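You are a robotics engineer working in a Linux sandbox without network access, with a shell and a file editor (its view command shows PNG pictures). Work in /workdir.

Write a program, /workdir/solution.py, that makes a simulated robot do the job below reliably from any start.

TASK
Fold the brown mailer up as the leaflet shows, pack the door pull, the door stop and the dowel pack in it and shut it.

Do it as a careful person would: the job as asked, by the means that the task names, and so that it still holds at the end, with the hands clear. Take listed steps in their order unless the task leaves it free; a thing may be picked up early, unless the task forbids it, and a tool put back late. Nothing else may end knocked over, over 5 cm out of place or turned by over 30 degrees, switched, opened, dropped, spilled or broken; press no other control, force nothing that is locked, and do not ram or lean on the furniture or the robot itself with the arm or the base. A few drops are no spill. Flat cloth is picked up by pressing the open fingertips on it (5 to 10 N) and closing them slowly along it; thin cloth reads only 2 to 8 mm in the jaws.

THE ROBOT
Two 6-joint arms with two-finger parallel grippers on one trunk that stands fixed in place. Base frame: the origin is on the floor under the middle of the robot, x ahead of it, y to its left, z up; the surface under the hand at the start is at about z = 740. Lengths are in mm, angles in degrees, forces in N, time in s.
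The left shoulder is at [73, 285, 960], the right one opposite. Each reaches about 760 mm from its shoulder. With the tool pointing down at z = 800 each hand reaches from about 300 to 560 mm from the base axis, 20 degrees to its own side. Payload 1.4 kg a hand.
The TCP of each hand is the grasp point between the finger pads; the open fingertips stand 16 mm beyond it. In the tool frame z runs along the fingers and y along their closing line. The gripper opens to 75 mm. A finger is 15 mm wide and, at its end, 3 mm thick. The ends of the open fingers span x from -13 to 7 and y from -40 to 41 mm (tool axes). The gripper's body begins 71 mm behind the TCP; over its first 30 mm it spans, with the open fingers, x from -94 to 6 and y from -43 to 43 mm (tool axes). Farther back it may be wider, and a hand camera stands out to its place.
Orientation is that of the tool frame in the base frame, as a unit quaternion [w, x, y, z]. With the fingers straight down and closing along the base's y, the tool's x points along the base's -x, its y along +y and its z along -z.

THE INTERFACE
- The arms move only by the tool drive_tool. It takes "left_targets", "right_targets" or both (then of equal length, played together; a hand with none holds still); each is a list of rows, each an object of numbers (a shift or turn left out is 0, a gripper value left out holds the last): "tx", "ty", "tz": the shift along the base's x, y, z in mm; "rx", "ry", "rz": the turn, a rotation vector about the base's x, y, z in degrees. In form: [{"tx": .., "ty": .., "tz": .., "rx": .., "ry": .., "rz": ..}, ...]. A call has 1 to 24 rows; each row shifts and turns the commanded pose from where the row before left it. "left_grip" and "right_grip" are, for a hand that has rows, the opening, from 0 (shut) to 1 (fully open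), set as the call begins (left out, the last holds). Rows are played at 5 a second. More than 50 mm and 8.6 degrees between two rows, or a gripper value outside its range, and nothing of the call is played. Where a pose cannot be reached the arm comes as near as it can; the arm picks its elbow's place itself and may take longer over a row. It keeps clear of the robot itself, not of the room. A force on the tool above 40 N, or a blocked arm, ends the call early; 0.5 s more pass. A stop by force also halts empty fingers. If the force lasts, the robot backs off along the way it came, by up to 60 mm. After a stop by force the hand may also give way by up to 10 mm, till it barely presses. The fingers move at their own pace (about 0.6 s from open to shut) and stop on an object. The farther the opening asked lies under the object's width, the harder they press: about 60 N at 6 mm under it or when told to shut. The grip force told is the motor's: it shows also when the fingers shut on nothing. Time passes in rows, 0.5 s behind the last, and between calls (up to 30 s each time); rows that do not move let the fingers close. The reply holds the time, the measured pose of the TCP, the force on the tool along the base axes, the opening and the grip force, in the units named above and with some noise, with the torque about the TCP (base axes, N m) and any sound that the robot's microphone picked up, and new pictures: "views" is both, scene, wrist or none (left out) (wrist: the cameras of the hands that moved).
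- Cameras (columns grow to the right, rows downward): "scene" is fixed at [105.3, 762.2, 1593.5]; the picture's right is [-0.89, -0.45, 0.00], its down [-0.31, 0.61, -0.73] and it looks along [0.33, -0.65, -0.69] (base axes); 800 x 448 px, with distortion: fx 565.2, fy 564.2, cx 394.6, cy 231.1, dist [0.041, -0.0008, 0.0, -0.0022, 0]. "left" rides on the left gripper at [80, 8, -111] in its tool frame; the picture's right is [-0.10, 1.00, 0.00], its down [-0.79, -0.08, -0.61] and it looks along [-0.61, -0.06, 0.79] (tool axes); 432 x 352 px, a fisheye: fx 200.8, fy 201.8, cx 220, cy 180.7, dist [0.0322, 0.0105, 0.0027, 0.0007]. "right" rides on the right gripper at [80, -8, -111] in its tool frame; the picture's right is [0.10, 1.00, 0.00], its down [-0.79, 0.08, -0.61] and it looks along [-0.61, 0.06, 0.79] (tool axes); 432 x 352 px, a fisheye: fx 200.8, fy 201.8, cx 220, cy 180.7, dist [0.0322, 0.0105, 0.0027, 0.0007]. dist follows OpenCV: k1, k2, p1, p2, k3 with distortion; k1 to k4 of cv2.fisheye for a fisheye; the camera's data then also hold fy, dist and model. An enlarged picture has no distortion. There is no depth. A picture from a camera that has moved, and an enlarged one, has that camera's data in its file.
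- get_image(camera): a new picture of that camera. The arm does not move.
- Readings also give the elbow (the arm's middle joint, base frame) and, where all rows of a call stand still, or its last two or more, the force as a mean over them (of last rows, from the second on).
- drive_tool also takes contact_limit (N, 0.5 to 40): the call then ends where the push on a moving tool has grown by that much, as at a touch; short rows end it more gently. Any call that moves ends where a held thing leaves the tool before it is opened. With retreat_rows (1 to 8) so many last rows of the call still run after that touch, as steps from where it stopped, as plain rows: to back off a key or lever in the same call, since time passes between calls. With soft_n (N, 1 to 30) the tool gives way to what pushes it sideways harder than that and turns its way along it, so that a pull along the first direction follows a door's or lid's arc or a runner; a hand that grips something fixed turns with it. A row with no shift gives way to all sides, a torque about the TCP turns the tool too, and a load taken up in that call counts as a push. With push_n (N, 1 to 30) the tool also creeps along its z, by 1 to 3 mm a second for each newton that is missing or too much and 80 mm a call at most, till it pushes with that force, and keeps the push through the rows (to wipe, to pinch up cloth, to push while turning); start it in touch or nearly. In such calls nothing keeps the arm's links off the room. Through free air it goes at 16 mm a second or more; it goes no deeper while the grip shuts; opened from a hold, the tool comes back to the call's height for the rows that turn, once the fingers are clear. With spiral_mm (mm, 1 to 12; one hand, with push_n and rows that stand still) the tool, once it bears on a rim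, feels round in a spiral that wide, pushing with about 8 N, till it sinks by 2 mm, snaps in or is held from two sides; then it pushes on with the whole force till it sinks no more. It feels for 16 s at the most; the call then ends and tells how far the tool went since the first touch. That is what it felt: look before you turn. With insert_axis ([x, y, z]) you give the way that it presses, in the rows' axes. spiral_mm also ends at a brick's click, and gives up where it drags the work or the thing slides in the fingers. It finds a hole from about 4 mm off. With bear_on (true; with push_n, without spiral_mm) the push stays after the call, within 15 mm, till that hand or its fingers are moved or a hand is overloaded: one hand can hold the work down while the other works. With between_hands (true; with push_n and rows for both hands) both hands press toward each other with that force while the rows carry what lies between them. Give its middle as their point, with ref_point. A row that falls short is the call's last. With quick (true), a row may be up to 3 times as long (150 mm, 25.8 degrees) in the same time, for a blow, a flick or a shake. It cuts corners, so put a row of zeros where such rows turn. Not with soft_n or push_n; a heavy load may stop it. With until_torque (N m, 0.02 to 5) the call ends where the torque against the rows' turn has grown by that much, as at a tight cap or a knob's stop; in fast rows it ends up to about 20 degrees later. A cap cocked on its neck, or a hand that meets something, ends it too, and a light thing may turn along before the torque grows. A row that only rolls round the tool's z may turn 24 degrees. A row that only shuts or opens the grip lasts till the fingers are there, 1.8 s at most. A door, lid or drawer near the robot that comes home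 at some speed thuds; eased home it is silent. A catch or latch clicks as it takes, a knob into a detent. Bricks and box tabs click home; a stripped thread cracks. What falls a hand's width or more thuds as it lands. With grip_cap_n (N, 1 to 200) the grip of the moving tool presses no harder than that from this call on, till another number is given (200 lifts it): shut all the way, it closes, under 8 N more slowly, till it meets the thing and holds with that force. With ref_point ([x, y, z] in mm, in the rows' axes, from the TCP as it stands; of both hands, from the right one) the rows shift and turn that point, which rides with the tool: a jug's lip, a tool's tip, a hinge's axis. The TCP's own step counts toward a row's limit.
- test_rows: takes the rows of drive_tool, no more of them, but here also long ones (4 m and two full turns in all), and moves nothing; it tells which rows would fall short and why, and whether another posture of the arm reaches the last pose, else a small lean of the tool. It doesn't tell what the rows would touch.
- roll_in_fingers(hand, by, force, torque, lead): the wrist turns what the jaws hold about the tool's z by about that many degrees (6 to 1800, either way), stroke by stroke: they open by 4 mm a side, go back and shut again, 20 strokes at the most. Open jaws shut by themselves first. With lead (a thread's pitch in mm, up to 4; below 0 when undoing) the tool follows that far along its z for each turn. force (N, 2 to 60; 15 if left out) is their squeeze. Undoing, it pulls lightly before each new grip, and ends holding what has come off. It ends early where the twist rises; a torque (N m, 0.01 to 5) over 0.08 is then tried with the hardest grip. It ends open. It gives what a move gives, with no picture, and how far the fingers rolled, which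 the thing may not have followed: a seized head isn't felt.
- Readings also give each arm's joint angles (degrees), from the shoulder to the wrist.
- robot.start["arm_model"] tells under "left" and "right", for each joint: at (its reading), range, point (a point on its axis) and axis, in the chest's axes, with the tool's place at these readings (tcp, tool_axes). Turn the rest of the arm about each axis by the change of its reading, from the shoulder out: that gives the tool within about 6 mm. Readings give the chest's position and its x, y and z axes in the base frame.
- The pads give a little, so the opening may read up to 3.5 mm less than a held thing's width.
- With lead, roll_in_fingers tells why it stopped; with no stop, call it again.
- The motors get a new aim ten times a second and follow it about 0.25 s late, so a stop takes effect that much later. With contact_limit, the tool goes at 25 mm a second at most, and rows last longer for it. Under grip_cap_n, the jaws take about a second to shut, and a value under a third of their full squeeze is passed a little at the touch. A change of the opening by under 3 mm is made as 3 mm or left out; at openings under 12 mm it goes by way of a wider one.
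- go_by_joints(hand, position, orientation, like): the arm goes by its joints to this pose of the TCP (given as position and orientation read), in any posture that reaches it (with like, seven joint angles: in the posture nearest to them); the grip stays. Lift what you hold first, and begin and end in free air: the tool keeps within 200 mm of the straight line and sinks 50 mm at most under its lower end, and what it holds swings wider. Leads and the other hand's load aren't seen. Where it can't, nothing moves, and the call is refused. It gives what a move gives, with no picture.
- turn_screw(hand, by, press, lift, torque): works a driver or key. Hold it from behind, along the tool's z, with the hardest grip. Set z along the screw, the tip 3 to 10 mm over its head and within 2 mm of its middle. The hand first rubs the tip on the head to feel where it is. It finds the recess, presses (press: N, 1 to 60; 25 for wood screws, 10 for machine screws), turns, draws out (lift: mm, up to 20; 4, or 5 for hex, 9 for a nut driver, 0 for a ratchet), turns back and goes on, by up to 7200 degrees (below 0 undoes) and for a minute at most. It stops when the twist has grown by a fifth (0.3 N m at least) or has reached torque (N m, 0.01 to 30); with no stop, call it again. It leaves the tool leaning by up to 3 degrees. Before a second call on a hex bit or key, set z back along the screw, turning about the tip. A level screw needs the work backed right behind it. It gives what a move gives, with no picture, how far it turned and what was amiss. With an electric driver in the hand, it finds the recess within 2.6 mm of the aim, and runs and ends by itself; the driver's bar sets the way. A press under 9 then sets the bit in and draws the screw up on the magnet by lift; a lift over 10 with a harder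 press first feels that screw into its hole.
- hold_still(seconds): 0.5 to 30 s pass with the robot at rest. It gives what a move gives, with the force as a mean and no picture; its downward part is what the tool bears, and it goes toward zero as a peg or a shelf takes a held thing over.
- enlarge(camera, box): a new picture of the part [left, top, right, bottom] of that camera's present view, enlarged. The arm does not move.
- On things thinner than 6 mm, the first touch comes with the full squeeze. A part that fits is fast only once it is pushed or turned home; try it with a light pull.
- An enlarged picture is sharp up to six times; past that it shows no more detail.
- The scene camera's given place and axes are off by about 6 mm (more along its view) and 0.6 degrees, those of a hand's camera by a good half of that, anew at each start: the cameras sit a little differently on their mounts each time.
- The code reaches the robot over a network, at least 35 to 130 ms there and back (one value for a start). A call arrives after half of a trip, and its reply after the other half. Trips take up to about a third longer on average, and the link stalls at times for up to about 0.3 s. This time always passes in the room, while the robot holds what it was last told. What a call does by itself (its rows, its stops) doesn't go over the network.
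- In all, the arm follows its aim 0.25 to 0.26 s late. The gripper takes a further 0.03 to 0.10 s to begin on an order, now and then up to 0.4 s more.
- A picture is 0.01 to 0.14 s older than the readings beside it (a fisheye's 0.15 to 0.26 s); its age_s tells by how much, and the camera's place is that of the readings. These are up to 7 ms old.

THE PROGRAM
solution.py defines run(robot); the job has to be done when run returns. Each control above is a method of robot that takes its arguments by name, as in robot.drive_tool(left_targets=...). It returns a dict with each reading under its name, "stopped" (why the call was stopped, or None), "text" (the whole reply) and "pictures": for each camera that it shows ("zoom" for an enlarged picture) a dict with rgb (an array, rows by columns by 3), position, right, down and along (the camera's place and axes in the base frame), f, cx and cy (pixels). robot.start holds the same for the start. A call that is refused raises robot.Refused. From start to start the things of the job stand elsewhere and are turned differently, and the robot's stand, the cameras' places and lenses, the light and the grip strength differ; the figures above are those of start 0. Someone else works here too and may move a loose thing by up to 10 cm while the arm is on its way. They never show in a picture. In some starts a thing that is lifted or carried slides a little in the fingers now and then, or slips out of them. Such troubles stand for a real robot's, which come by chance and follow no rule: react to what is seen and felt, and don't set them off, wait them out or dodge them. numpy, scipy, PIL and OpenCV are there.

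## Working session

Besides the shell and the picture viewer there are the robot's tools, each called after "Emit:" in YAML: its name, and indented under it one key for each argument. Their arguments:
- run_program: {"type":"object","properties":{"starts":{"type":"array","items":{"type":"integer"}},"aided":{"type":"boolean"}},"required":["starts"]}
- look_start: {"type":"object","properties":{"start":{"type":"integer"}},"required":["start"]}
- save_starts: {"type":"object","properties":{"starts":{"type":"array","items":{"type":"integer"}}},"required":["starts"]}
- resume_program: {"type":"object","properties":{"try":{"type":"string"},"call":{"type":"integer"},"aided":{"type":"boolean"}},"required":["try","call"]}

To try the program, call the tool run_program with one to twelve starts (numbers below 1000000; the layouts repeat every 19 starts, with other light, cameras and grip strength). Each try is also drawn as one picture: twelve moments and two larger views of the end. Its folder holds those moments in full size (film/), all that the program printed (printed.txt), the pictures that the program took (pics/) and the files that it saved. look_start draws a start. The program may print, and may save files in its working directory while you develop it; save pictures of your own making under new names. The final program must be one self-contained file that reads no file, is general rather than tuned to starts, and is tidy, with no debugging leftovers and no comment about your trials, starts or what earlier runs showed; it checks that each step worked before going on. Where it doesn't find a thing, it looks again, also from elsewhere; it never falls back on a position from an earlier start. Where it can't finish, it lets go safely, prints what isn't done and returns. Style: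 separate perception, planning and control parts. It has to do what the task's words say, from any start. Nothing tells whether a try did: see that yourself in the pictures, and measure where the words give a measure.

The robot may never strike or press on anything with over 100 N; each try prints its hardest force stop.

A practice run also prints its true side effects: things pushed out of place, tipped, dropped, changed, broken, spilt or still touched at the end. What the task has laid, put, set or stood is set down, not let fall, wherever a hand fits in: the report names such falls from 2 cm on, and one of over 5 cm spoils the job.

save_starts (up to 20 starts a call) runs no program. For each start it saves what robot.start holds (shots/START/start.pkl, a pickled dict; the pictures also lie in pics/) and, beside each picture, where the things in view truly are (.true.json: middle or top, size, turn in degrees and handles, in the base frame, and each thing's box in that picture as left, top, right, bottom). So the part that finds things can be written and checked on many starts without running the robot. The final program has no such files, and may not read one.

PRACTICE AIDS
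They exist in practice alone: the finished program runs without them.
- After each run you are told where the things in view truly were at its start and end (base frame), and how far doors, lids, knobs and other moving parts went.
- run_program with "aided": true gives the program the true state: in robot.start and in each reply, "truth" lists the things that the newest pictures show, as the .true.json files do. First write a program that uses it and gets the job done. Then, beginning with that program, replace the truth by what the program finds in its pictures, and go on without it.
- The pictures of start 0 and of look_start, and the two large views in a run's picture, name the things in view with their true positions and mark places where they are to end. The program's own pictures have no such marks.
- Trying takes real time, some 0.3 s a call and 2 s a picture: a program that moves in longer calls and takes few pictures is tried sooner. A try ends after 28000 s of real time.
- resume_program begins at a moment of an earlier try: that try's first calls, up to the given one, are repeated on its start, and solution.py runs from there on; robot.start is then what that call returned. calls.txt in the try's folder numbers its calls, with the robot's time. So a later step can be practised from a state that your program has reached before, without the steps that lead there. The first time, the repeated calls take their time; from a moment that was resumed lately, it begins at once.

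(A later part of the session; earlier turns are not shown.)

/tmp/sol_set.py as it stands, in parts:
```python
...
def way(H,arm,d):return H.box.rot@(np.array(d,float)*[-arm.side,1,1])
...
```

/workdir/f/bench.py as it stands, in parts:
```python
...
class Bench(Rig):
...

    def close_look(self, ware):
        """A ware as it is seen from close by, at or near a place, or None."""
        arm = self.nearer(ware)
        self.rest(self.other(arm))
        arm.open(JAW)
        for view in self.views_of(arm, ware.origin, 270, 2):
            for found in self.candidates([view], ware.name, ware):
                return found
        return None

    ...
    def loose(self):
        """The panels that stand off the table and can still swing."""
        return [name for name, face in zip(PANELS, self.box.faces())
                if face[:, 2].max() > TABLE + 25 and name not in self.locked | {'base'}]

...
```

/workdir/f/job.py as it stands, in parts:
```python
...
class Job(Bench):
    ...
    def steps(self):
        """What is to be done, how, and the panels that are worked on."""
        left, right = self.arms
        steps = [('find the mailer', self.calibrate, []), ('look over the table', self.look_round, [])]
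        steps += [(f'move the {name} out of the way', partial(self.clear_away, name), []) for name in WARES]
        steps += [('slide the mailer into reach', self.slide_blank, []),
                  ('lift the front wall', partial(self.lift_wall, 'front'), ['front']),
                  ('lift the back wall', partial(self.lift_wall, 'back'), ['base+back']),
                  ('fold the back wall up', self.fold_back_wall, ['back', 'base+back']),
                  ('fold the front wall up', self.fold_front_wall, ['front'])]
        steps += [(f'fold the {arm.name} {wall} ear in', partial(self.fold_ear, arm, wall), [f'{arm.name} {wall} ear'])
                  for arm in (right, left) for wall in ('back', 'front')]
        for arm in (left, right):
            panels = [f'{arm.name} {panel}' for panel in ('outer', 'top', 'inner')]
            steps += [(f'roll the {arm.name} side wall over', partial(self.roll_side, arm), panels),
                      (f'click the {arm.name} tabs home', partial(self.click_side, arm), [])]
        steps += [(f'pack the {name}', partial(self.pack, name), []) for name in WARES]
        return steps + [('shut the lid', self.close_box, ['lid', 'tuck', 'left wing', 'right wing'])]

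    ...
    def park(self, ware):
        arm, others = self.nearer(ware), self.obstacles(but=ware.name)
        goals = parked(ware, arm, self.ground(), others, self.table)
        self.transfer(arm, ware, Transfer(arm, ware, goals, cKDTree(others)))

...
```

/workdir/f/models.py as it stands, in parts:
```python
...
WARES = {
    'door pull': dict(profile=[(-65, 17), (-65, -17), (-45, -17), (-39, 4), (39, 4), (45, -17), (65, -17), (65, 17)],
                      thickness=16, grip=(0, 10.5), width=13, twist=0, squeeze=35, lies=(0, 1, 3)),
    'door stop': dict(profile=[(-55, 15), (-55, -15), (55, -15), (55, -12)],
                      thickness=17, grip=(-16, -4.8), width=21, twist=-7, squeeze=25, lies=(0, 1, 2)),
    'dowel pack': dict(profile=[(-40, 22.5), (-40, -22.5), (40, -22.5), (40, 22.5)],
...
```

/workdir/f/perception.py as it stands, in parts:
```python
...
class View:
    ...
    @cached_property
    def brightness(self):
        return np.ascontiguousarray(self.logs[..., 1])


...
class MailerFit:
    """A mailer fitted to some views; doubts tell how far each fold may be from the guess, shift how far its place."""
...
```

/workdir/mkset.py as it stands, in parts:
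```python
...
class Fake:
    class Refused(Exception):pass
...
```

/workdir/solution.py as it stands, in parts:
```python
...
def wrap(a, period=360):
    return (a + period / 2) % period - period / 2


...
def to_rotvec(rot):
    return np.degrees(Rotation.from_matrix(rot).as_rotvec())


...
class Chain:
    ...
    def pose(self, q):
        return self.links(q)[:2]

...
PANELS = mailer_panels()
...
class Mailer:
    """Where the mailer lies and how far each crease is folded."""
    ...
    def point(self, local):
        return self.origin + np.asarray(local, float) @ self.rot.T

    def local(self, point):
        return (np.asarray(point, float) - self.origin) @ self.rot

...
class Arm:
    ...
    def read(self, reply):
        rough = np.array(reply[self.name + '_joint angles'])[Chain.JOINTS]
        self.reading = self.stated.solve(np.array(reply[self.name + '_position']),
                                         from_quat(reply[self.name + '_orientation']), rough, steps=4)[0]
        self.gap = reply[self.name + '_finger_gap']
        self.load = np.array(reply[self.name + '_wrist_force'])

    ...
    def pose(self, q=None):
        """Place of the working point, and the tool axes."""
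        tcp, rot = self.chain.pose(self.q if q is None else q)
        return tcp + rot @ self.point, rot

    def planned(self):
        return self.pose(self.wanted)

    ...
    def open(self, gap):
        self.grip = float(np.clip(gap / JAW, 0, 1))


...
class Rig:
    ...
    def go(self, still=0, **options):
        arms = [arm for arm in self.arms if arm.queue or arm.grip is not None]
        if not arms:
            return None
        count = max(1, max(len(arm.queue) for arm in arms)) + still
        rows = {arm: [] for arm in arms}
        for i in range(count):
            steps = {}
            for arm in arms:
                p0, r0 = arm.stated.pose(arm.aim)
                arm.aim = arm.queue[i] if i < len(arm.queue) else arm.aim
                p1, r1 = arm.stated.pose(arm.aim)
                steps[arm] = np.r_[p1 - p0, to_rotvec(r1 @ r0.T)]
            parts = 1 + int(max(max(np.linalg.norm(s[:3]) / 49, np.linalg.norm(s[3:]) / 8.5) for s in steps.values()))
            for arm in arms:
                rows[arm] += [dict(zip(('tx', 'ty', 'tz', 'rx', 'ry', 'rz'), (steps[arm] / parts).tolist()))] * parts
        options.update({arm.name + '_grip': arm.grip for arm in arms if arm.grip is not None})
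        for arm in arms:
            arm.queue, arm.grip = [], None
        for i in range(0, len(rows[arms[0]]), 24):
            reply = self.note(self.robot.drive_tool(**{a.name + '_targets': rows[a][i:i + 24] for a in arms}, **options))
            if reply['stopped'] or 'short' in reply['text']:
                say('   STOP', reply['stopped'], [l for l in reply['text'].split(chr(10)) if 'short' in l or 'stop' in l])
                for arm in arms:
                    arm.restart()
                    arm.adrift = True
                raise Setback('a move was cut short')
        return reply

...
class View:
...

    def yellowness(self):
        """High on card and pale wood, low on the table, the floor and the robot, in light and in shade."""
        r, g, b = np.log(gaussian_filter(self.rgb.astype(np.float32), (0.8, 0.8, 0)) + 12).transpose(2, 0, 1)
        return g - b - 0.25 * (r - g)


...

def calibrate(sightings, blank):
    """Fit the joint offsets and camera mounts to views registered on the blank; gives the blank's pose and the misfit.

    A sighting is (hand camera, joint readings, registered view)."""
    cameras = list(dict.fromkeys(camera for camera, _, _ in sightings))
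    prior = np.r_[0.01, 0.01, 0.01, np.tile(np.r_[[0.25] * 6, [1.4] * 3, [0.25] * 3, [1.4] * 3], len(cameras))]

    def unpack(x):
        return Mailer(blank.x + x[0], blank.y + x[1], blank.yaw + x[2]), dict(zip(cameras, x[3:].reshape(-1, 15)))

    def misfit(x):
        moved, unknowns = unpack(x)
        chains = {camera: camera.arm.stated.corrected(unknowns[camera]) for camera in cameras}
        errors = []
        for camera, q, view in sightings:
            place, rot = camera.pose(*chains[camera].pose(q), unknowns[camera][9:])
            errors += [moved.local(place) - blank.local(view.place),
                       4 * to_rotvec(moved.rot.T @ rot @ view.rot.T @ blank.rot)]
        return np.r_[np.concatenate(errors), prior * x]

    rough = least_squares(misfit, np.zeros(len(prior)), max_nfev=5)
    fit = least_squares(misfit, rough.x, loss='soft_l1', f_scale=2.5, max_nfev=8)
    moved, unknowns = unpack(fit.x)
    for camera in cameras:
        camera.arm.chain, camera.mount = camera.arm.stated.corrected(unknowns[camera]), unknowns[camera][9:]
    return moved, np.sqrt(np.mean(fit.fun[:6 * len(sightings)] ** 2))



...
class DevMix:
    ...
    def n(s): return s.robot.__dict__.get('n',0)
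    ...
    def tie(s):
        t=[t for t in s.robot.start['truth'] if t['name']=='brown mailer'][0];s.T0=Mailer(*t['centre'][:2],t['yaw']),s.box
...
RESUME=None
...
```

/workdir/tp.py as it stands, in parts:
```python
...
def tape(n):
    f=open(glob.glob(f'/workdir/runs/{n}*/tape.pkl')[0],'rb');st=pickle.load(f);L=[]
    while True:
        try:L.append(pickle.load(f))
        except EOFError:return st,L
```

```bash
cd /workdir; sed -n 331,620p f/job.py
```

```text
        self.wait(7)
        self.sweep(left, FRONT_PUSH, box, 149, 70)
        left.shift(box.rot @ (-20, -30, 70), force=NO_FORCE)
        self.go()
        right.relax()
        right.line(box.point((45, 10, 40)))
        right.line(box.point((70, -25, 105)))
        self.go()
        self.expect({'front': 82}, 25)
        self.rest(right)
        require(self.inspect(left).folds['front'] >= 70, 'the front wall did not stay up')

    def hold_wall(self, arm, spot):
        """Have an arm grip the front wall, take the mailer to a spot by it and hold it down there."""
        if self.holder is not arm:
            self.let_go_of_wall()
            self.rest(self.other(arm))
            self.approach(arm, *wall_grip(self.inspect(arm), arm), 40)
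            arm.line(*wall_grip(self.glance(arm), arm), speed=60)
            self.go(still=1)
            self.holder = arm
            self.nip([arm], FIRM)
        goal = self.layout.spots[spot].folded({**self.box.folds, 'front': 90 if self.locked else 86})
        arm.relax(2)
        self.lead({arm: 'front'}, goal, 4 + int(self.box.apart(goal) / 8))
        self.settle(arm)
        arm.line(force=-9 * UP, rows=3)
        arm.brace()
        self.go()

    def let_go_of_wall(self):
        if self.holder:
            arm, self.holder = self.holder, None
            self.release(arm, 40, 60)
            self.go()
            self.expect()

    def fold_ear(self, arm, wall):
        push = ear_push(arm, wall)
        self.hold_wall(self.other(arm), f'{arm.name} back ear' if wall == 'back' else f'{arm.name} side')
        box = self.inspect(arm, (-60 * arm.side, 0, 30))
        if box.folds[push.panel] >= 68:
            return
        start = box.folds[push.panel] - 14
        self.approach(arm, *push.at(box, start)[:2], 0, 35)
        self.go(grip_cap_n=FIRM)
        arm.line(*push.at(box, start)[:2], speed=60)
        self.go()
        self.sweep(arm, push, box, start, 142)
        self.go(still=1)
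        self.wait(6)
        self.sweep(arm, push, box, 142, 70, like=90)
        arm.shift(Half(box, arm.side).way(50, 0, 60), force=NO_FORCE)
        self.holder.brace()
        self.go()
        self.expect({push.panel: 84}, 25)
        if not self.locked:
            self.doubts['back'] = 20
        require(self.inspect(arm, (-60 * arm.side, 0, 30)).folds[push.panel] >= 68, 'the ear did not stay in')

    def right_back_wall(self, arm):
        """Set the back wall upright by pressing its ear down, or the side wall would jam on that ear."""
        box, ear = self.box, f'{arm.name} back ear'
        self.approach(arm, *back_ear_grip(box, arm), 28, 50)
        arm.line(*back_ear_grip(box, arm), speed=60)
        self.go(still=1)
        self.nip([arm], 10)
        for part in np.linspace(0, 1, 8)[1:]:
            state = box.toward(box.folded({'back': 88}), part).toward(box.folded({ear: 88}), 0)
            state = state.folded({ear: np.interp(part, [0, 0.5], [box.folds[ear], 88])})
            arm.line(*back_ear_grip(state, arm), min(1, 2 * part) * (box.rot @ -V - 5 * UP))
        self.go(still=2)
        self.release(arm, 28, 60)
        self.go()
        self.expect({'back': 87, ear: 87}, 12)

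    def rolled(self, arm):
        return self.box.folds[f'{arm.name} outer'] > 70 and self.box.folds[f'{arm.name} inner'] > 60

    def roll_side(self, arm):
        """Lift the side flap with a fingertip, roll it over the ears and squeeze the double wall."""
        holder = self.other(arm)
        self.hold_wall(holder, f'{arm.name} side')
        box = self.inspect(arm, (-80 * arm.side, 0, 30))
        if self.rolled(arm):
            return
        if not self.locked:
            self.right_back_wall(arm)
        half, level = Half(box, arm.side), holder.planned()
        arm.use()
        arm.open(0)
        self.travel(arm, half.at(290, ROLL_V, 25), roll_tool(half, 30))
        self.go(grip_cap_n=FIRM)
        tip, edge = turn(box.rot @ V, 5 * arm.side), half.at(-108, 0, 0)
        holder.line(edge + tip @ (level[0] - edge), tip @ level[1], 2 * UP, rows=5)
        arm.line(half.at(280, ROLL_V, 8), speed=40)
        self.go(still=2)
        arm.line(half.at(238, ROLL_V, 7), speed=50)
        self.go()
        holder.line(*level, NO_FORCE, rows=5)
        holder.line(force=-9 * UP, rows=2)
        holder.brace()
        opened = 0
        for u, z, dip, gap, outward, upward in ROLL_PATH:
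            if gap != opened:
                self.go()
                arm.open(gap)
                self.go(still=3)
                arm.use(half.way(-1, 0, 1), gap)
                opened = gap
            arm.line(half.at(u, ROLL_V, z), roll_tool(half, dip), half.way(outward, 0, upward), speed=50, spin=25)
        self.go(still=2)
        arm.use(half.way(-1, 0, 0), 24)
        arm.open(0)
        arm.line(half.at(100, ROLL_V, 17), force=-2 * UP, rows=4)
        self.go(still=7, grip_cap_n=20)
        arm.line(force=-10 * UP, rows=3)
        self.go(still=3)
        arm.open(0)
        self.go(still=5, grip_cap_n=4)
        arm.relax()
        arm.open(44)
        self.go(still=3)
        arm.use()
        arm.line(half.at(105, ROLL_V - 15, 105), roll_tool(half, 85), speed=80)
        self.go()
        self.expect({f'{arm.name} {panel}': angle for panel, angle in
                     (('outer', 90), ('top', 78), ('inner', 100), ('front ear', 90), ('back ear', 90))}, 8)
        self.expect({'front': 89, 'back': 89}, 5)
        self.let_go_of_wall()
        self.rest(holder)
        self.inspect(arm, (-60 * arm.side, 0, 30))
        require(self.rolled(arm), 'the side wall did not stay over')

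    def click_side(self, arm):
        """Press on the top of the double wall till its two tabs have clicked into their slots."""
        self.clicks = 0
        for v in (-5, -35, 25):
            half = Half(self.inspect(arm, (-60 * arm.side, 0, 30)), arm.side)
            arm.use()
            arm.open(0)
            self.travel(arm, *top_press(half, v, 95))
            self.settle(arm)
            arm.line(top_press(half, v, 76)[0], speed=20)
            arm.line(force=-17 * UP, rows=5)
            self.go(still=3)
            arm.relax()
            arm.line(top_press(half, v - 10, 130)[0])
            self.go()
            if self.clicks >= 2:
                break
        folds = {name: angle for name, angle in OPEN_BOX.items() if name.startswith((arm.name, 'front', 'back'))}
        self.expect(folds, 0 if self.clicks else 12)
        self.locked |= folds.keys()
        for name in folds:
            self.doubts.pop(name)

    def close_box(self):
        self.fold_wings()
        self.fold_tuck()
        self.press_lid()

    def leave_wing(self, arm):
        self.release(arm, 22, 0)
        arm.shift(5 * UP, 27, speed=80)
        arm.shift(Half(self.box, arm.side).way(70, 0, 30), 30,
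                  rot=turn(self.box.rot @ U, -12) @ arm.planned()[1], speed=80)
        self.go()

    def fold_wings(self):
        """Fold both wings, lower the lid till they are inside, and take the lid over by its tuck."""
        left, right = self.arms
        wings = {arm: f'{arm.name} wing' for arm in self.arms}
        self.rest(left)
        self.expect()
        self.doubts.update({'lid': 15, 'left wing': 25, 'right wing': 25})
        box = self.inspect(right, (0, 30, 90))
        for arm in (right, left):
            self.approach(arm, *wing_grip(box, arm), 32)
            self.go()
        box = self.glance(left)
        for arm in self.arms:
            arm.line(*wing_grip(box, arm), speed=60)
        self.go(still=1)
        self.nip(self.arms, 20)
        self.lead(wings, box.folded(wings_at(96, box.folds['lid'])), 16, ease=False)
        self.go(still=2)
        self.lead(wings, box.folded(wings_at(96, 39)), 10, ease=False)
        self.go(still=2)
        self.lead(wings, self.layout.spots['handover'].folded({**box.folds, **wings_at(90, 40)}), 12)
        self.go(still=3)
        left.brace()
        self.go()
        self.leave_wing(right)
        self.doubts.update({'lid': 10, 'tuck': 20})
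        self.approach(right, *tuck_end_grip(self.box), 34, 45)
        box = self.glance(right)
        right.line(*tuck_end_grip(box), speed=60)
        self.go(still=1)
        self.nip([right], 20)
        self.leave_wing(left)
        self.lead({right: 'tuck'}, box.folded({'lid': 62, 'tuck': 0}), 8)
        self.go(still=3)
        self.lead({right: 'tuck'}, self.layout.spots['tuck'].folded({**box.folds, 'lid': 79, 'tuck': 0}), 20)
        self.go(still=3)

    def fold_tuck(self):
        """Fold the tuck by its side against a fingertip on the lid, and bring it in behind the front wall."""
        left, right = self.arms
        box = self.box
        place, rot = tuck_side_grip(box)
        place = riding((place, rot), right.planned()[::-1], right.pose()[::-1])[0]
        self.approach(left, place, rot, 30, 45)
        self.settle(left)
        left.line(place, speed=50)
        self.go(still=2)
        self.nip([left], FIRM)
        self.release(right, 22, 36)
        self.go()
        left.line(*tuck_side_grip(box), rows=2)
        place, rot, into = lid_touch(box, -15, 36, 2)
        self.approach(right, place, rot, 0, 40)
        right.line(place + 8 * UP, speed=60)
        right.line(place, speed=20)
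        right.line(force=3 * into, rows=3)
        self.go(still=1)
        for first, last in zip(np.array(TUCK_PATH), np.array(TUCK_PATH[1:])):
            rows = 9 if np.abs(last - first).max() > 12 else 6
            for i in range(1, rows + 1):
                lid, tuck, pull, hold = first + i / rows * (last - first)
                state = box.folded({'lid': lid, 'tuck': tuck})
                place, rot, into = lid_touch(state, -15, 36, 2)
                right.line(place, rot, hold * into)
                left.line(*tuck_side_grip(state), -pull * into, spin=60)
                if i % 3 == 0:
                    self.go(still=1)
                    left.stiffen()
        left.line(*tuck_side_grip(box.folded({'lid': 65, 'tuck': 101})), rows=3)
        left.relax()
        right.line(force=2 * into, rows=5)
        self.go(still=2)
        left.open(12)
        self.go(still=3)
        left.shift(back=40, speed=60)
        self.go(still=2)
        right.relax(2)
        right.shift(back=60)
        self.go()
        self.expect({'lid': 66, 'tuck': 102}, 15, 20)

    def press_lid(self):
        left, right = self.arms
        self.rest(left)
        box = self.inspect(right, (0, 0, 70))
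        start = box.folds['lid']
        self.travel(right, *lid_touch(box, 0, 100, 30)[:2])
        right.line(lid_touch(box, 0, 100, 3)[0], speed=60)
        for lid in np.linspace(start, 91, 6)[1:]:
            right.line(lid_touch(box.folded({'lid': lid}), 0, 100, 1.5)[0], force=-3 * UP, speed=40)
        right.line(force=-9 * UP, rows=3)
        self.go(still=3)
        right.relax()
        right.shift(70 * UP, speed=60)
        self.go()
        self.expect({'lid': 90, 'tuck': 90}, 30)
        require(self.inspect(right, (0, 0, 70)).folds['lid'] > 84, 'the lid did not stay shut')


def run(robot):
    job = Job(robot)
    steps = job.steps()
    for i, (what, step, panels) in enumerate(steps):
        trouble = job.attempt(step, panels)
        if trouble:
            print(f'Stopped, because {trouble}. Not done: ' + '; '.join(what for what, _, _ in steps[i:]) + '.')
            return
    job.recover([])
    print('The mailer is folded, packed and shut.')
```

```bash
cd /workdir; cat build.py; echo ------; cat tape.py; echo ------; cat devx.py; echo -----; cat b.sh d2.sh v.sh pv.py tp.py; echo ----; cat dry.py
```

```text
import sys,re
out='';res=None
for f in sys.argv[1:]:
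    if ':' in f: res=(f.split(':')[0],int(f.split(':')[1]));continue
    t=open(f).read()
    out+=re.sub(r'^from \w+ import \*\n','',t,flags=re.M)+'\n'
open('solution.py','w').write(out+f'RESUME={res}\n'+open('tape.py').read())
------
import pickle as _pk
class Tape:
    "development only: records replies; replays the first calls of an earlier try before going live"
    def __init__(s,robot):
        s.r=robot;s.Refused=robot.Refused;s.old=[];s.n=0;s.f=open('tape.pkl','wb');s.start=robot.start
        if RESUME:
            f=open(f'/workdir/runs/{RESUME[0]}/tape.pkl','rb');s.start=_pk.load(f);s.old=[_pk.load(f) for _ in range(RESUME[1])]
        _pk.dump(s.start,s.f)
    def __getattr__(s,name):
        def call(**k):
            if s.n<len(s.old):
                n0,k0,r=s.old[s.n]
                if n0!=name: raise RuntimeError(f'tape differs at {s.n+1}: {n0} vs {name}')
            else:
                try:r=dict(getattr(s.r,name)(**k))
                except s.Refused as e:r=str(e)
            s.n+=1;_pk.dump((name,k,r),s.f);s.f.flush()
            if s.n==len(s.old): open('dbg.txt','w').write(f'--- live after call {s.n}\n')
            if isinstance(r,str):raise s.Refused(r)
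            return r
        return call
_run=run
def run(robot): _run(Tape(robot))
------
from base import *
np.set_printoptions(precision=1,suppress=True,linewidth=200)
def say(*a):
    with open('dbg.txt','a') as f: print(*[round(float(x),1) if isinstance(x,float) else np.array(x) if isinstance(x,list) and x and isinstance(x[0],float) else x for x in a],file=f)
def pname(n): return n.replace('brown mailer ','').replace(' wall top',' top').replace(' wall','').replace('lid wing','wing').replace('tuck flap','tuck')
def short(n): return n.replace('left ','L').replace('right ','R').replace('front ear','fe').replace('back ear','be')
class DevMix:
    def note(s,r):
        if 'left_position' in r: Rig.note(s,r)
        for l in r['text'].split('\n'):
            if 'sound' in l or 'click' in l or 'heard' in l: say('   SOUND',l)
        return r
    def n(s): return s.robot.__dict__.get('n',0)
    def show(s,a,tag=''):
        p,R=a.pose();p0,R0=a.planned();say(f'[{s.n()}]',tag,a.name[0],'tip',s.box.local(p),'err',(p-p0)@s.box.rot,to_rotvec(R@R0.T)@s.box.rot,'F',a.load@s.box.rot,'gap',a.gap)
    def tie(s):
        t=[t for t in s.robot.start['truth'] if t['name']=='brown mailer'][0];s.T0=Mailer(*t['centre'][:2],t['yaw']),s.box
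    def cal(s,p): return s.T0[1].point(s.T0[0].local(p))
    def truth(s,r,tag='',take=True):
        T=r.get('truth',[]);box=s.box;F={pname(t['name']):t['now'] for t in T if 'now' in t};txt=''
        for t in T:
            if t['name']=='brown mailer':
                p=s.cal(t['centre']);box=Mailer(p[0],p[1],t['yaw']+s.T0[1].yaw-s.T0[0].yaw,box.folds);txt=f"{p[0]:.0f} {p[1]:.0f} z{t['centre'][2]:.0f} yaw {box.yaw:.1f} tilt {t['tilt']}"
        say(f'[{s.n()}]',tag,'TRUTH',txt,' '.join(f"{short(k)}={v:.0f}" for k,v in sorted(F.items()) if abs(v)>.7))
        if take: s.box=box.folded(F)
    def expect(s,**k):s.box=s.box.folded(k)
    def look(s,c='scene',tag='',box=None,take=True):
        r=s.note(s.robot.get_image(camera=c) if box is None else s.robot.enlarge(camera=c,box=box));s.truth(r,tag,take);return r
class Dev(DevMix,Folder):pass
-----
python3 build.py core.py motion.py sight.py base.py steps.py devx.py "$@"
sh d.sh 400 ${1:-60} | sed -E 's/ (L|R)(be|fe|inner|outer|top)=(88|89|90|91)//g; s/ (back|front)=(88|89|90)//g' | cut -c1-${2:-150}
# montage of the last N pictures of the newest run: sh v.sh N cols scale
d=$(ls -d runs/* | tail -1); python3 mont.py ${2:-2} ${3:-1.5} tmp/m.png $(ls $d/pics/*.png | tail -${1:-2})
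"montage of the pictures of given calls: python3 pv.py RUN cols scale call..."
import sys,cv2
from tp import tape
from mont import mont
st,L=tape(sys.argv[1]);ims=[];lab=[]
for n in sys.argv[4:]:
    for k,p in L[int(n)-1][2]['pictures'].items():ims.append(p['rgb'][...,::-1].copy());lab.append(f'{n} {k}')
mont(ims,int(sys.argv[2]),'tmp/m.png',float(sys.argv[3]),lab)
import pickle,glob
def tape(n):
    f=open(glob.glob(f'/workdir/runs/{n}*/tape.pkl')[0],'rb');st=pickle.load(f);L=[]
    while True:
        try:L.append(pickle.load(f))
        except EOFError:return st,L
----
"dry run of solution.py: after the tape, a robot that is always where it is wanted"
import sys,os,pickle,traceback,numpy as np
os.chdir('/workdir/tmp');open('dbg.txt','w').close()
g={};exec(compile(open('/workdir/solution.py').read(),'/workdir/solution.py','exec'),g)
class Fake:
    class Refused(Exception):pass
    start=pickle.load(open('/workdir/shots/13/start.pkl','rb'));gap={}
    def __getattr__(s,n):
        def f(**k):
            for h in('left','right'):
                if h+'_grip' in k:s.gap[h]=75*k[h+'_grip']
            return {'stopped':None,'text':'','fake':True,'left_position':0,'pictures':s.start['pictures']}
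        return f
old=g['Arm'].read
def read(a,r):
    if not r.get('fake'):return old(a,r)
    a.reading=a.wanted+a.PLAY*a.sense;a.gap=Fake.gap.get(a.name,a.gap)
g['Arm'].read=read;g['DRY']=True
try:g['run'](Fake())
except Exception:print(''.join(traceback.format_exc().splitlines(True)[-9:])[:1200])
os.system('grep -E "IK miss|TRAVEL|NOTE" dbg.txt | cut -c1-170 | head -12')
```

```bash
cd /workdir; cat > mk.py <<'EOF'
"build: python3 mk.py [final] [RUN:STEP] [until=N] [extra.py]"
import sys,re,glob,pickle
args=sys.argv[1:]
out=''
for f in 'geometry models perception control planning bench job'.split():
    t=open(f'f/{f}.py').read()
    t=re.sub(r'^from \w+ import \*\n+','',t,flags=re.M)
    out+=t.rstrip('\n')+'\n\n\n'
out=out.rstrip('\n')+'\n'
if 'final' not in args:
    res=None;until=99;extra=''
    for a in args:
        if ':' in a:
            r,s=a.split(':');d=glob.glob(f'/workdir/runs/{r}*')[0];res=f'{d}/ck_{int(s):02d}.pkl'
            print('resume',d.split('/')[-1],'call',pickle.load(open(res,'rb'))[0])
        elif a.startswith('until='): until=int(a[6:])
        elif a.endswith('.py'): extra+=open(a).read()
    out+=f'RESUME={res!r}\nUNTIL={until}\n'+open('devf.py').read()+extra
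open('solution.py','w').write(out)
compile(out,'solution.py','exec')
EOF
cat > devf.py <<'EOF'
import pickle as _pk, sys as _sys, types as _types, traceback as _tb, time as _time
np.set_printoptions(precision=1,suppress=True,linewidth=200)
_m=_types.ModuleType('sol');_sys.modules['sol']=_m
for _k,_v in list(globals().items()):
    if isinstance(_v,(type,_types.FunctionType)) and getattr(_v,'__module__',None)==Job.__module__ and _v is not Job:
        _v.__module__='sol';setattr(_m,_k,_v)
Job.__module__='sol';_m.Job=Job
D=_types.SimpleNamespace(n=0,t=0,tie=None,truth=[],job=None)
def say(*a):
    with open('dbg.txt','a') as f: print(f'[{D.n}]',*[round(float(x),1) if isinstance(x,float) else x for x in a],file=f)
def pname(n): return n.replace('brown mailer ','').replace(' wall top',' top').replace(' wall','').replace('lid wing','wing').replace('tuck flap','tuck')
def short(n): return n.replace('left ','L').replace('right ','R').replace('front ear','fe').replace('back ear','be').replace('outer','o').replace('inner','i').replace('top','t').replace('wing','w')
class Tape:
    def __init__(s,robot):
        s.r=robot;s.Refused=robot.Refused;s.f=open('tape.pkl','wb');s.start=robot.start;_pk.dump(s.start,s.f)
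    def __getattr__(s,name):
        def call(**k):
            try:r=dict(getattr(s.r,name)(**k))
            except s.Refused as e:r=str(e)
            D.n+=1;_pk.dump((name,k,r,D.n),s.f);s.f.flush()
            if isinstance(r,str):
                say('REFUSED',name,r[:200]);raise s.Refused(r)
            D.t=r.get('t',D.t)
            if r.get('pictures'):D.truth=r.get('truth',[])
            if r.get('stopped') or 'short' in r['text']:say('STOP',r.get('stopped'),[l[:200] for l in r['text'].split('\n') if 'short' in l])
            for l in r['text'].split('\n'):
                if 'heard' in l: say('SOUND',l[:150])
            return r
        return call
def cal(p): return D.tie[1].point(D.tie[0].local(p))
def truebox():
    T=D.truth;F={pname(t['name']):t['now'] for t in T if 'now' in t}
    for t in T:
        if t['name']=='brown mailer' and D.tie:
            p=cal(t['centre']);return Mailer(p[0],p[1],t['yaw']+D.tie[1].yaw-D.tie[0].yaw,F),F,t
    return None,F,None
def truth(tag=''):
    b,F,t=truebox()
    say(tag,'TRUE',b and f'{b.x:.0f} {b.y:.0f} {wrap(b.yaw):.1f} tilt {t["tilt"]}',' '.join(f'{short(k)}={v:.0f}' for k,v in sorted(F.items()) if abs(v)>1.5))
def wares():
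    b=truebox()[0]
    for t in D.truth:
        if t['name'] in WARES and D.tie:
            p=cal(t['centre']);say('   true',t['name'],p,'yaw',t['yaw'],'tilt',t['tilt'],*(['in box',b.local(p),wrap(t['yaw']+D.tie[1].yaw-D.tie[0].yaw-b.yaw)] if b and np.abs(b.local(p)[:2]).max()<110 else []))
def scene(tag=''):
    D.job.robot.get_image(camera='scene');truth(tag)
def show(a,tag=''):
    p,R=a.pose();p0,R0=a.planned();b=D.job.box;say(tag,a.name[0],'tip',b.local(p),'err',(p-p0)@b.rot,to_rotvec(R@R0.T)@b.rot,'gap',a.gap)
def wrapm(cls,name,after=None,before=None):
    old=getattr(cls,name)
    def new(s,*a,**k):
        x=before and before(s,*a,**k)
        r=old(s,*a,**k)
        after and after(s,r,x,*a,**k)
        return r
    setattr(cls,name,new)
def _tie(s,*a):
    t=[t for t in D.truth if t['name']=='brown mailer']
    if not t and 'truth' in s.robot.start: s.robot.get_image(camera='scene');t=[t for t in D.truth if t['name']=='brown mailer']
    if t: D.tie=Mailer(*t[0]['centre'][:2],t[0]['yaw']),s.box;say('tie',s.box.origin-D.tie[0].origin,wrap(s.box.yaw-D.tie[0].yaw))
wrapm(Job,'calibrate',_tie)
_fit=MailerFit.__init__
def _fit2(s,*a,**k):_fit(s,*a,**k);D.fits.append(s.quality[-1])
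MailerFit.__init__=_fit2;D.fits=[]
def _abs0(s,view):
    D.fits=[]
    with open(f'ab_{D.n:04d}.pkl','wb') as f:_pk.dump((s.box,[_lean(v) for v in [*s.views[-2:],view]],{**dict.fromkeys(s.loose(),7),**s.doubts},s.shift,truebox()[:2]),f)
def _lean(v):
    v=copy.copy(v)
    for k in('logs','yellowness','redness','brightness'):v.__dict__.pop(k,None)
    return v
def _abs(s,ok,x,view):
    b,F,t=truebox();e=s.box
    txt=' '.join(f'{short(k)}={e.folds[k]:.0f}'+(f'({F[k]:.0f})' if k in F else '') for k in PANELS if k not in s.locked and (abs(e.folds[k])>4 or abs(F.get(k,0))>4) or k in F and abs(F[k]-e.folds[k])>6)
    say('see' if ok else 'NOT SEEN','q',' '.join(f'{q:.2f}' for q in D.fits),f'{e.x:.0f} {e.y:.0f} {wrap(e.yaw):.0f}',*(['d',b.local(e.origin)[:2],wrap(e.yaw-b.yaw)] if b else []),txt)
wrapm(Job,'absorb',_abs,_abs0)
def _ware(s,w,x,*a):
    if not w:return say('ware not seen')
    t=[t for t in D.truth if t['name']==w.name]
    say('ware',w.name,f'{w.x:.0f} {w.y:.0f} {wrap(w.yaw):.0f} lie {w.lie}',*(['d',w.local(cal(t[0]['centre']))[:2],wrap(w.yaw-t[0]['yaw']-D.tie[1].yaw+D.tie[0].yaw)] if t and D.tie else []))
wrapm(Job,'close_look',_ware)
wrapm(Job,'transfer',before=lambda s,arm,ware,way:say('transfer',arm.name,ware.name,f'cost {way.cost:.0f}',*([f'end {way.end} tilt {way.tilt} lean {way.lean} put {way.put_lean} to {way.goal.x:.0f} {way.goal.y:.0f} {wrap(way.goal.yaw):.0f}'] if way.cost<1e9 else [])))
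wrapm(Job,'look_round',lambda s,*a:say('spots',' '.join(f'{short(k)}({b.x:.0f},{b.y:.0f},{b.yaw:.0f})' for k,b in s.layout.spots.items()),'table',s.table.low,s.table.high,{k:(round(w.x),round(w.y)) for k,w in s.wares.items()}))
def _rec(s,panels):
    e=_sys.exc_info()[1]
    if e:
        say('SETBACK',e,[f'{f.name}:{f.lineno}' for f in _tb.extract_tb(e.__traceback__)][1:-1]);[show(a) for a in s.arms if s.box];scene();wares()
        D.setbacks+=1
        if D.setbacks>MAXSET: raise SystemExit
wrapm(Job,'recover',before=_rec);D.setbacks=0;MAXSET=7
_attempt=Job.attempt
def _att(s,step,panels):
    i=D.i;D.i+=1
    if i<D.first:return None
    if i>UNTIL: raise SystemExit
    r,s.robot=s.robot,None
    s.views=[_lean(v) for v in s.views]
    with open(f'ck_{i:02d}.pkl','wb') as f:_pk.dump((D.n,_pk.dumps((s.__dict__,D.tie))),f)
    s.robot=r
    say(f'== {i} {D.names[i]}  t={D.t:.0f} cpu={_time.process_time()-D.cpu:.0f}')
    out=_attempt(s,step,panels)
    if 'pack' in D.names[i] or 'shut' in D.names[i]: scene();wares()
    return out
Job.attempt=_att
_init=Job.__init__
def _init2(s,robot):
    _init(s,robot);D.job=s;D.i=D.first=0;D.cpu=_time.process_time()
    if RESUME:
        D.n,b=_pk.load(open(RESUME,'rb'));d,D.tie=_pk.loads(b);D.first=int(RESUME[-6:-4])
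        d['robot']=robot
        for a,new in zip(d['arms'],s.arms):
            for k,v in new.__dict__.items():a.__dict__.setdefault(k,v)
        s.__dict__.update(d)
    D.names=[x[0] for x in s.steps()]
Job.__init__=_init2
_run=run
def run(robot):
    r=Tape(robot)
    if RESUME: r.start=_pk.load(open(RESUME.rsplit('/',1)[0]+'/tape.pkl','rb'));r.f.seek(0);r.f.truncate();_pk.dump(r.start,r.f)
    try:_run(r);say(f'END t={D.t:.0f}')
    except SystemExit: say('cut short')
    except Exception: say('CRASH',_tb.format_exc()[-1200:])
EOF
python3 mk.py until=5 && python3 - <<'EOF'
import os,pickle
os.chdir('/workdir/tmp')
g={'__name__':'x'};exec(compile(open('/workdir/solution.py').read(),'s','exec'),g)
print('ok')
EOF
python3 -m pyflakes solution.py 2>&1 | head; python3 -c "
import json;print(json.load(open('shots/13/pics/000_scene.true.json')) if False else '')"; ls shots/13 shots/13/pics; ls runs/085*12/ | head -20
```

```text
ok
python3.13: No module named pyflakes

shots/13:
pics
start.pkl

shots/13/pics:
000_left.json
000_left.png
000_left.true.json
000_right.json
000_right.png
000_right.true.json
000_scene.json
000_scene.png
000_scene.true.json
calls.txt
dbg.txt
film
film.png
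pics
printed.txt
solution.py
survey.pkl
tape.pkl
```

```bash
cd /workdir; python3 mk.py; cat > g.sh <<'EOF'
# sh g.sh RUN [from-line-pattern] [width]: dbg of a run
d=$(ls -d runs/$1* | tail -1); if [ -n "$2" ]; then sed -n "/== $2 /,\$p" $d/dbg.txt; else cat $d/dbg.txt; fi | cut -c1-${3:-190}
EOF
```

```text
(no output)
```

Emit:
run_program:
  starts: [13]
  aided: true

```text
start 13: the program ran to its end; ended at 396 s after 188 calls; force stops 0; side effects: none; picture: runs/086_start13/film.png
truly, at the start (base frame, mm): brown mailer middle [391.0, -43.0, 741.0], turned -131.0 degrees; door pull middle [493.0, 400.0, 748.0], turned -93.0 degrees; brown mailer inside top [394.0, -46.0, 743.0], turned -131.0 degrees; door stop middle [296.0, -409.0, 748.0], turned -58.0 degrees; dowel pack middle [652.0, -384.0, 748.0], turned -60.0 degrees; brown mailer front wall middle [315.0, 23.0, 741.0], turned to 0.0 degrees (shut 90.0, open 0.0); brown mailer right front ear middle [228.0, -78.0, 741.0], turned to -0.0 degrees (shut 90.0, open 0.0); brown mailer right wall top middle [268.0, -182.0, 741.0], turned to 0.0 degrees (shut 90.0, open 0.0); brown mailer right outer wall middle [295.0, -152.0, 741.0], turned to 0.0 degrees (shut 90.0, open 0.0); brown mailer right inner wall middle [242.0, -211.0, 741.0], turned to 0.0 degrees (shut 90.0, open 0.0); brown mailer left front ear middle [405.0, 123.0, 741.0], turned to -0.0 degrees (shut 90.0, open 0.0); brown mailer right back ear middle [377.0, -209.0, 741.0], turned to 0.0 degrees (shut 90.0, open 0.0); brown mailer left outer wall middle [486.0, 66.0, 741.0], turned to 0.0 degrees (shut 90.0, open 0.0); brown mailer back wall middle [466.0, -109.0, 741.0], turned to -0.0 degrees (shut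 90.0, open 0.0); brown mailer right lid wing middle [458.0, -268.0, 741.0], turned to 0.0 degrees (shut 90.0, open 0.0); brown mailer left wall top middle [513.0, 96.0, 741.0], turned to 0.0 degrees (shut 90.0, open 0.0)
truly, at the end (base frame, mm): brown mailer middle [387.0, -31.0, 742.0], turned -135.0 degrees; door pull middle [456.0, 494.0, 748.0], turned 55.0 degrees; brown mailer inside top [390.0, -34.0, 743.0], turned -135.0 degrees; door stop middle [296.0, -409.0, 748.0], turned -58.0 degrees; dowel pack middle [652.0, -384.0, 748.0], turned -60.0 degrees; brown mailer right lid wing middle [434.0, -252.0, 795.0], turned to -0.0 degrees (shut 90.0, open 0.0); brown mailer right inner wall middle [229.0, -190.0, 742.0], turned to 0.0 degrees (shut 90.0, open 0.0); brown mailer right back ear middle [361.0, -194.0, 756.0], turned to 0.5 degrees (shut 90.0, open 0.0); brown mailer right wall top middle [257.0, -162.0, 742.0], turned to 0.1 degrees (shut 90.0, open 0.0); brown mailer right outer wall middle [285.0, -134.0, 742.0], turned to 0.0 degrees (shut 90.0, open 0.0); brown mailer tuck flap middle [584.0, -226.0, 832.0], turned to -0.2 degrees (shut 90.0, open 0.0); brown mailer left front ear middle [415.0, 130.0, 760.0], turned to 0.0 degrees (shut 90.0, open 0.0); brown mailer lid middle [521.0, -164.0, 795.0], turned to -0.8 degrees (shut 90.0, open 0.0)
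truly, parts that move: brown mailer front wall turns from 90 (shut) to 0 (open) degrees: 0 at the start, 0 to 61.8 on the way, 31.6 at the end; brown mailer right front ear turns from 90 (shut) to 0 (open) degrees: -0 at the start, -0 to -0 on the way, -0 at the end; brown mailer right wall top turns from 90 (shut) to 0 (open) degrees: 0 at the start, 0 to 0.1 on the way, 0.1 at the end; brown mailer right outer wall turns from 90 (shut) to 0 (open) degrees: 0 at the start, 0 to 1 on the way, 0 at the end; brown mailer right inner wall turns from 90 (shut) to 0 (open) degrees: 0 at the start, 0 to 0 on the way, 0 at the end; brown mailer left front ear turns from 90 (shut) to 0 (open) degrees: -0 at the start, -0 to -0 on the way, 0 at the end; brown mailer right back ear turns from 90 (shut) to 0 (open) degrees: 0 at the start, 0 to 0.5 on the way, 0.5 at the end; brown mailer left outer wall turns from 90 (shut) to 0 (open) degrees: 0 at the start, 0 to 0 on the way, 0 at the end
Stopped, because the mailer is not where it was. Not done: lift the back wall; fold the back wall up; fold the front wall up; fold the right back ear in; fold the right front ear in; fold the left back ear in; fold the left front ear in; roll the left side wall over; click the left tabs home; roll the right side wall over; click the right tabs home; pack the door pull; pack the door stop; pack the dowel pack; shut the lid.
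```

```bash
cd /workdir; sh g.sh 086
```

```text
[0] == 0 find the mailer  t=0 cpu=0
[47] tie [-1.7  0.1  0. ] -0.4
[47] == 1 look over the table  t=94 cpu=3
[67] spots walls(385,-40,-130) ws(440,0,-90) handover(522,15,-86) tuck(582,-180,-70) Lbe(425,0,-74) Lside(440,-20,-92) Rbe(425,0,-106) Rside(440,20,-88) table [ 215.8 -650.9] [922.  641.8] {
[67] == 2 move the door pull out of the way  t=144 cpu=5
[71] ware door pull 492 409 -90 lie 0 d [9.2 2.3] 3.5
[71] transfer left door pull cost 4 end -1 tilt 18 lean 0 put 0 to 450 482 55
[85] == 3 move the door stop out of the way  t=186 cpu=7
[85] == 4 move the dowel pack out of the way  t=186 cpu=8
[86]  TRUE 389 -43 -131.4 tilt 0 
[86]    true door pull [457.9 493.7 748. ] yaw 55.0 tilt 0
[86]    true door stop [ 291.9 -408.3  748. ] yaw -58.0 tilt 0
[86]    true dowel pack [ 648.1 -385.6  748. ] yaw -60.0 tilt 0
[86] == 5 slide the mailer into reach  t=186 cpu=8
[89] see q 0.98 391 -42 -131 d [-2.   0.4] 0.2 
[89] == 6 lift the front wall  t=193 cpu=8
[91] see q 0.98 390 -40 -131 d [-2.9 -1.4] 0.1 
[103] see q 0.99 392 -41 -131 d [-3.7  1.4] 0.0 front=28(32)
[103] == 7 lift the back wall  t=226 cpu=8
[105] see q 0.93 389 -42 -131 d [-1.3 -0.2] 0.1 front=33(32)
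[118] see q 0.99 391 -40 -131 d [-3.6  1.4] 0.2 base=6 front=31(32) back=6(4)
[118] SETBACK the back wall did not stay lifted ['lift_wall:2106']
[118]  l tip [-286.7 -441.8  221.3] err [4.3 0.2 1.4] [ 0.2 -0.2  0.1] gap 21.1
[118]  r tip [ 40.9  -8.6 211.2] err [ 2.  -1.5 -2.2] [-0.2 -0.2  0.1] gap 75.0
[119]  TRUE 387 -42 -131.4 tilt 4 back=4 front=32
[119]    true door pull [457.9 493.7 748. ] yaw 55.0 tilt 0
[119]    true door stop [ 291.9 -408.3  748. ] yaw -58.0 tilt 0
[119]    true dowel pack [ 648.1 -385.6  748. ] yaw -60.0 tilt 0
[128] see q 0.98 392 -41 -131 d [-4.   2.7] 0.1 base=5 front=28(32) back=6(4)
[130] see q 0.90 389 -41 -131 d [-2.1  0.6] 0.1 base=5 front=30(32) back=5(4)
[142] see q 0.98 389 -32 -134 d [-1.8  1.2] 1.1 base=7 front=30(32) back=7(4)
[142] SETBACK the back wall did not stay lifted ['lift_wall:2106']
[142]  l tip [-258.  -449.5  221.7] err [4.8 0.5 1.8] [ 0.3 -0.2  0.1] gap 41.1
[142]  r tip [ 43.2   1.4 212.5] err [ 0.9  0.1 -0.8] [-0.1 -0.2  0.1] gap 74.7
[143]  TRUE 386 -33 -135.4 tilt 4 back=4 front=32
[143]    true door pull [457.9 493.7 748. ] yaw 55.0 tilt 0
[143]    true door stop [ 291.9 -408.3  748. ] yaw -58.0 tilt 0
[143]    true dowel pack [ 648.1 -385.6  748. ] yaw -60.0 tilt 0
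[152] see q 0.99 389 -32 -134 d [-2.6  1.7] 0.9 base=7 front=29(32) back=7(4)
[154] see q 0.87 387 -32 -135 d [-1.  -0.2] 0.9 base=6 front=31(32) back=6(4)
[168] see q 0.65 389 -31 -134 d [-2.4  2.5] 1.0 front=29(32) back=8(24)
[168] SETBACK the back wall did not stay lifted ['lift_wall:2106']
[168]  l tip [-255.6 -449.1  222.2] err [5.2 0.7 2.2] [ 0.5 -0.2  0.1] gap 41.1
[168]  r tip [ 38.2  -5.6 211.3] err [-0.9 -1.  -2.1] [-0.1 -0.3  0.1] gap 75.0
[169]  TRUE 385 -31 -135.4 tilt 0 back=24 front=32
[169]    true door pull [457.9 493.7 748. ] yaw 55.0 tilt 0
[169]    true door stop [ 291.9 -408.3  748. ] yaw -58.0 tilt 0
[169]    true dowel pack [ 648.1 -385.6  748. ] yaw -60.0 tilt 0
[178] see q 0.68 390 -32 -134 d [-2.3  3.6] 1.1 front=27(32) back=9(24) Rfe=-6(-0)
[180] NOT SEEN q 0.39 0.43 390 -32 -134 d [-2.3  3.6] 1.1 front=27(32) back=9(24) Rfe=-6(-0)
[180] SETBACK the mailer is not where it was ['lift_wall:2075', 'glance:1796']
[180]  l tip [-256.8 -449.4  222.6] err [5.2 0.8 2.6] [ 0.5 -0.2 -0.1] gap 41.1
[180]  r tip [118.3  96.3  65.9] err [-1.7  0.3 -1.3] [-0.  -0.1 -0.1] gap 75.0
[181]  TRUE 385 -31 -135.4 tilt 0 back=24 front=32
[181]    true door pull [457.9 493.7 748. ] yaw 55.0 tilt 0
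[181]    true door stop [ 291.9 -408.3  748. ] yaw -58.0 tilt 0
[181]    true dowel pack [ 648.1 -385.6  748. ] yaw -60.0 tilt 0
[188] END t=396
```

```bash
cd /workdir; cat y2.py | head -90; grep -n "def pinch" -A45 steps.py y1.py | head -120
```

```text
EAR=lambda s,m:[(a,m*u,s*v,o,f,g) for a,u,v,o,f,g in[(-45,150,102,6,0,0),(0,150,102,6,0,0),(50,148,104,6,.8,3),(90,141,108,6,1.2,2),(145,154,92,3,2,0)]]
FEH=[(-30,hand(135,52,-10)),(60,hand(162,41,0)),(143,hand(175,43,35))]
BEH=[(-30,hand(200,30,36)),(60,hand(145,41,50)),(143,hand(115,50,30))]
def mirror(arm,rot):
    return np.diag([-arm.side,1,1])@rot@np.diag([1,-arm.side,1])
def at(H,arm,u,v,z):return H.box.point((-arm.side*u,v,z))
def way(H,arm,d):return H.box.rot@(np.array(d,float)*[-arm.side,1,1])
def wall_pose(b,arm,u=55,lean=25,depth=25):
    s=arm.side;p,fr=b.on('front',-s*u,-137+depth);z=fr[:,1]*cos(lean)+s*fr[:,0]*sin(lean)
    return p,axes(z,-s*fr[:,0])
def grasp_wall(H,arm,angle=None):
    p,r=wall_pose(H.box,arm);arm.use();arm.open(40);H.travel(arm,p-55*r[:,2],r);arm.line(p,speed=60);H.go(still=1)
    arm.open(0);H.go(still=5,grip_cap_n=30);H.show(arm)
    if angle:
        H.box=H.box.folded({'front':angle});arm.line(*wall_pose(H.box,arm),rows=3)
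def release_wall(H,arm):
    arm.line(force=NO_FORCE,rows=2);H.go();arm.open(40);H.go(still=2);p,r=arm.planned();arm.line(p-60*r[:,2]);H.go()
def carry(H,arm,goal):
    box=H.box;spin=wrap(goal.yaw-box.yaw);count=1+int(max(abs(spin)/2.5,np.linalg.norm(goal.origin-box.origin)/8))
    for f in (1-cos(np.linspace(0,180,count+3)[1:]))/2:
        H.box=Mailer(*(box.origin+f*(goal.origin-box.origin))[:2],box.yaw+f*spin,box.folds);arm.line(*wall_pose(H.box,arm),force=NO_FORCE)
    H.settle(arm);arm.line(force=-4*UP,rows=2);H.go();H.show(arm)
def spot(arm,x,y,yaw):return Mailer(x,-arm.side*y,-90-arm.side*(yaw+90))
def pinch(H,arm,edge,outward,camera,peak,skew=0,shut=.86,slack=7):
    box=H.box;tool=lambda a:box.rot@axes((outward*sin(a)-UP*cos(a))*cos(skew)-camera*sin(skew),camera);out=box.rot@outward
    edge=box.point([*edge,0]);arm.use();arm.open(JAW);H.travel(arm,edge-out*30+70*UP,tool(-9));H.go()
    arm.use(out,JAW);arm.line(edge+slack*out+10*UP,speed=70);H.settle(arm);H.show(arm,'over')
    arm.line(edge+slack*out-UP,speed=20);arm.line(force=-3*UP,rows=2);H.go(still=1);H.show(arm,'landed')
    arm.line(edge-3*out-UP,force=-3*UP-3*out,speed=15);H.go(still=1);H.show(arm,'slid')
    edge=edge+out*((arm.pose()[0]-edge)@out);place=edge-JAW*out+3*UP
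    arm.use(-out,JAW);arm.line(place-2*UP,tool(-5),NO_FORCE,rows=3);arm.line(force=-19*UP,rows=4);H.go(still=1);H.show(arm,'pressed')
    arm.open(shut*JAW);H.go(still=5,grip_cap_n=14);H.show(arm,'closed');arm.use(-out);arm.line(place-2*UP,tool(peak),spin=20);H.go(still=15);H.show(arm,'tilted');H.look(arm.name,take=False)
    arm.open(JAW);H.go(still=2);arm.line(force=NO_FORCE,rows=3);arm.line(place+30*UP);arm.line(place+110*UP,tool(10),spin=45);H.go(still=1)
def ear(H,arm,wall,peak=140):
    name=f'{arm.name} {wall} ear';P=EAR(1 if wall=='back' else -1,-arm.side);K=[(a,mirror(arm,r)) for a,r in(BEH if wall=='back' else FEH)];a0=min(H.box.folds.get(name,0),0)-20
    arm.use();arm.open(0);p,r,f=H.pushing(name,P,K,a0);H.travel(arm,p-35*r[:,2],r);arm.line(p,speed=60);H.go(grip_cap_n=200)
    for a,b in((a0,90),(90,peak)):H.sweep(arm,name,P,K,a,b);H.go(still=1);H.show(arm,b);H.look(arm.name,take=False)
    dwell(H,6)
    H.sweep(arm,name,[P[2],P[-1]],K,peak,70,False);arm.line(arm.planned()[0]+way(H,arm,[50,0,60]),force=NO_FORCE);H.go();H.expect(**{name:85});H.look(arm.name)
def part2(robot):
    H=part1(robot);L,R=H.arms
    H.rest(R);grasp_wall(H,L);carry(H,L,Mailer(420,0,-90));release_wall(H,L);H.look('left')
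    for a in(L,R):
        pinch(H,a,(-a.side*259.7,0),-a.side*U,-V,53,skew=25);H.expect(**{a.name+' inner':25});H.look(a.name)
        if a is L:H.rest(L)
    for a in(L,R):
        o=H.other(a);grasp_wall(H,o,87);carry(H,o,spot(a,440,20,-88));H.look(a.name)
        ear(H,a,'front');carry(H,o,spot(a,425,0,-106));H.look(a.name);ear(H,a,'back');carry(H,o,spot(a,425,0,-90));H.look(a.name)
        if a is L:release_wall(H,R);H.travel(R,at(H,R,250,-40,130),H.box.rot@hand(170,60,45));H.go();H.look('right')
    return H
def run(robot):part2(robot)
steps.py:16:    def pinch(self, arm, spot, outward, camera, peak, skew=0, shut=0.86):
steps.py-17-        box = self.box
steps.py-18-
steps.py-19-        def tool(a):
steps.py-20-            return box.rot @ axes((outward * sin(a) - UP * cos(a)) * cos(skew) - camera * sin(skew), camera)
steps.py-21-        place = box.point(spot)
steps.py-22-        arm.use()
steps.py-23-        arm.open(JAW)
steps.py-24-        self.travel(arm, place + box.rot @ outward * JAW / 2 + 70 * UP, tool(-5))
steps.py-25-        self.go()
steps.py-26-        arm.use(-box.rot @ outward, JAW)
steps.py-27-        arm.line(place + 12 * UP, speed=70)
steps.py-28-        self.settle(arm)
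steps.py-29-        self.show(arm, 'over')
steps.py-30-        arm.line(place, speed=20)
steps.py-31-        arm.line(force=-22 * UP, rows=4)
steps.py-32-        self.go(still=1)
steps.py-33-        self.show(arm, 'pressed')
steps.py-34-        arm.open(shut * JAW)
steps.py-35-        self.go(still=5, grip_cap_n=14)
steps.py-36-        self.show(arm, 'closed')
steps.py-37-        arm.use(-box.rot @ outward)
steps.py-38-        arm.line(place, tool(peak), spin=20)
steps.py-39-        self.go(still=1)
steps.py-40-        self.show(arm, 'tilted')
steps.py-41-        self.look(arm.name)
steps.py-42-        arm.open(JAW)
steps.py-43-        self.go(still=2)
steps.py-44-        arm.line(force=NO_FORCE, rows=3)
steps.py-45-        arm.line(place + 30 * UP)
steps.py-46-        arm.line(place + 110 * UP, tool(10), spin=45)
steps.py-47-        self.go(still=1)
steps.py-48-
steps.py-49-    def hold(self, arm, spot, rot, gap=0, force=18, height=50):
steps.py-50-        place = self.box.point(spot)
steps.py-51-        arm.use()
steps.py-52-        arm.open(gap)
steps.py-53-        self.travel(arm, place + height * UP, self.box.rot @ rot)
steps.py-54-        arm.line(place + 12 * UP, speed=70)
steps.py-55-        arm.line(place, speed=20)
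steps.py-56-        arm.line(force=-force * UP, rows=4)
steps.py-57-        self.go()
steps.py-58-
steps.py-59-    def let_go(self, arm, height=130):
steps.py-60-        arm.line(force=NO_FORCE, rows=3)
steps.py-61-        arm.line(arm.planned()[0] + height * UP)
```

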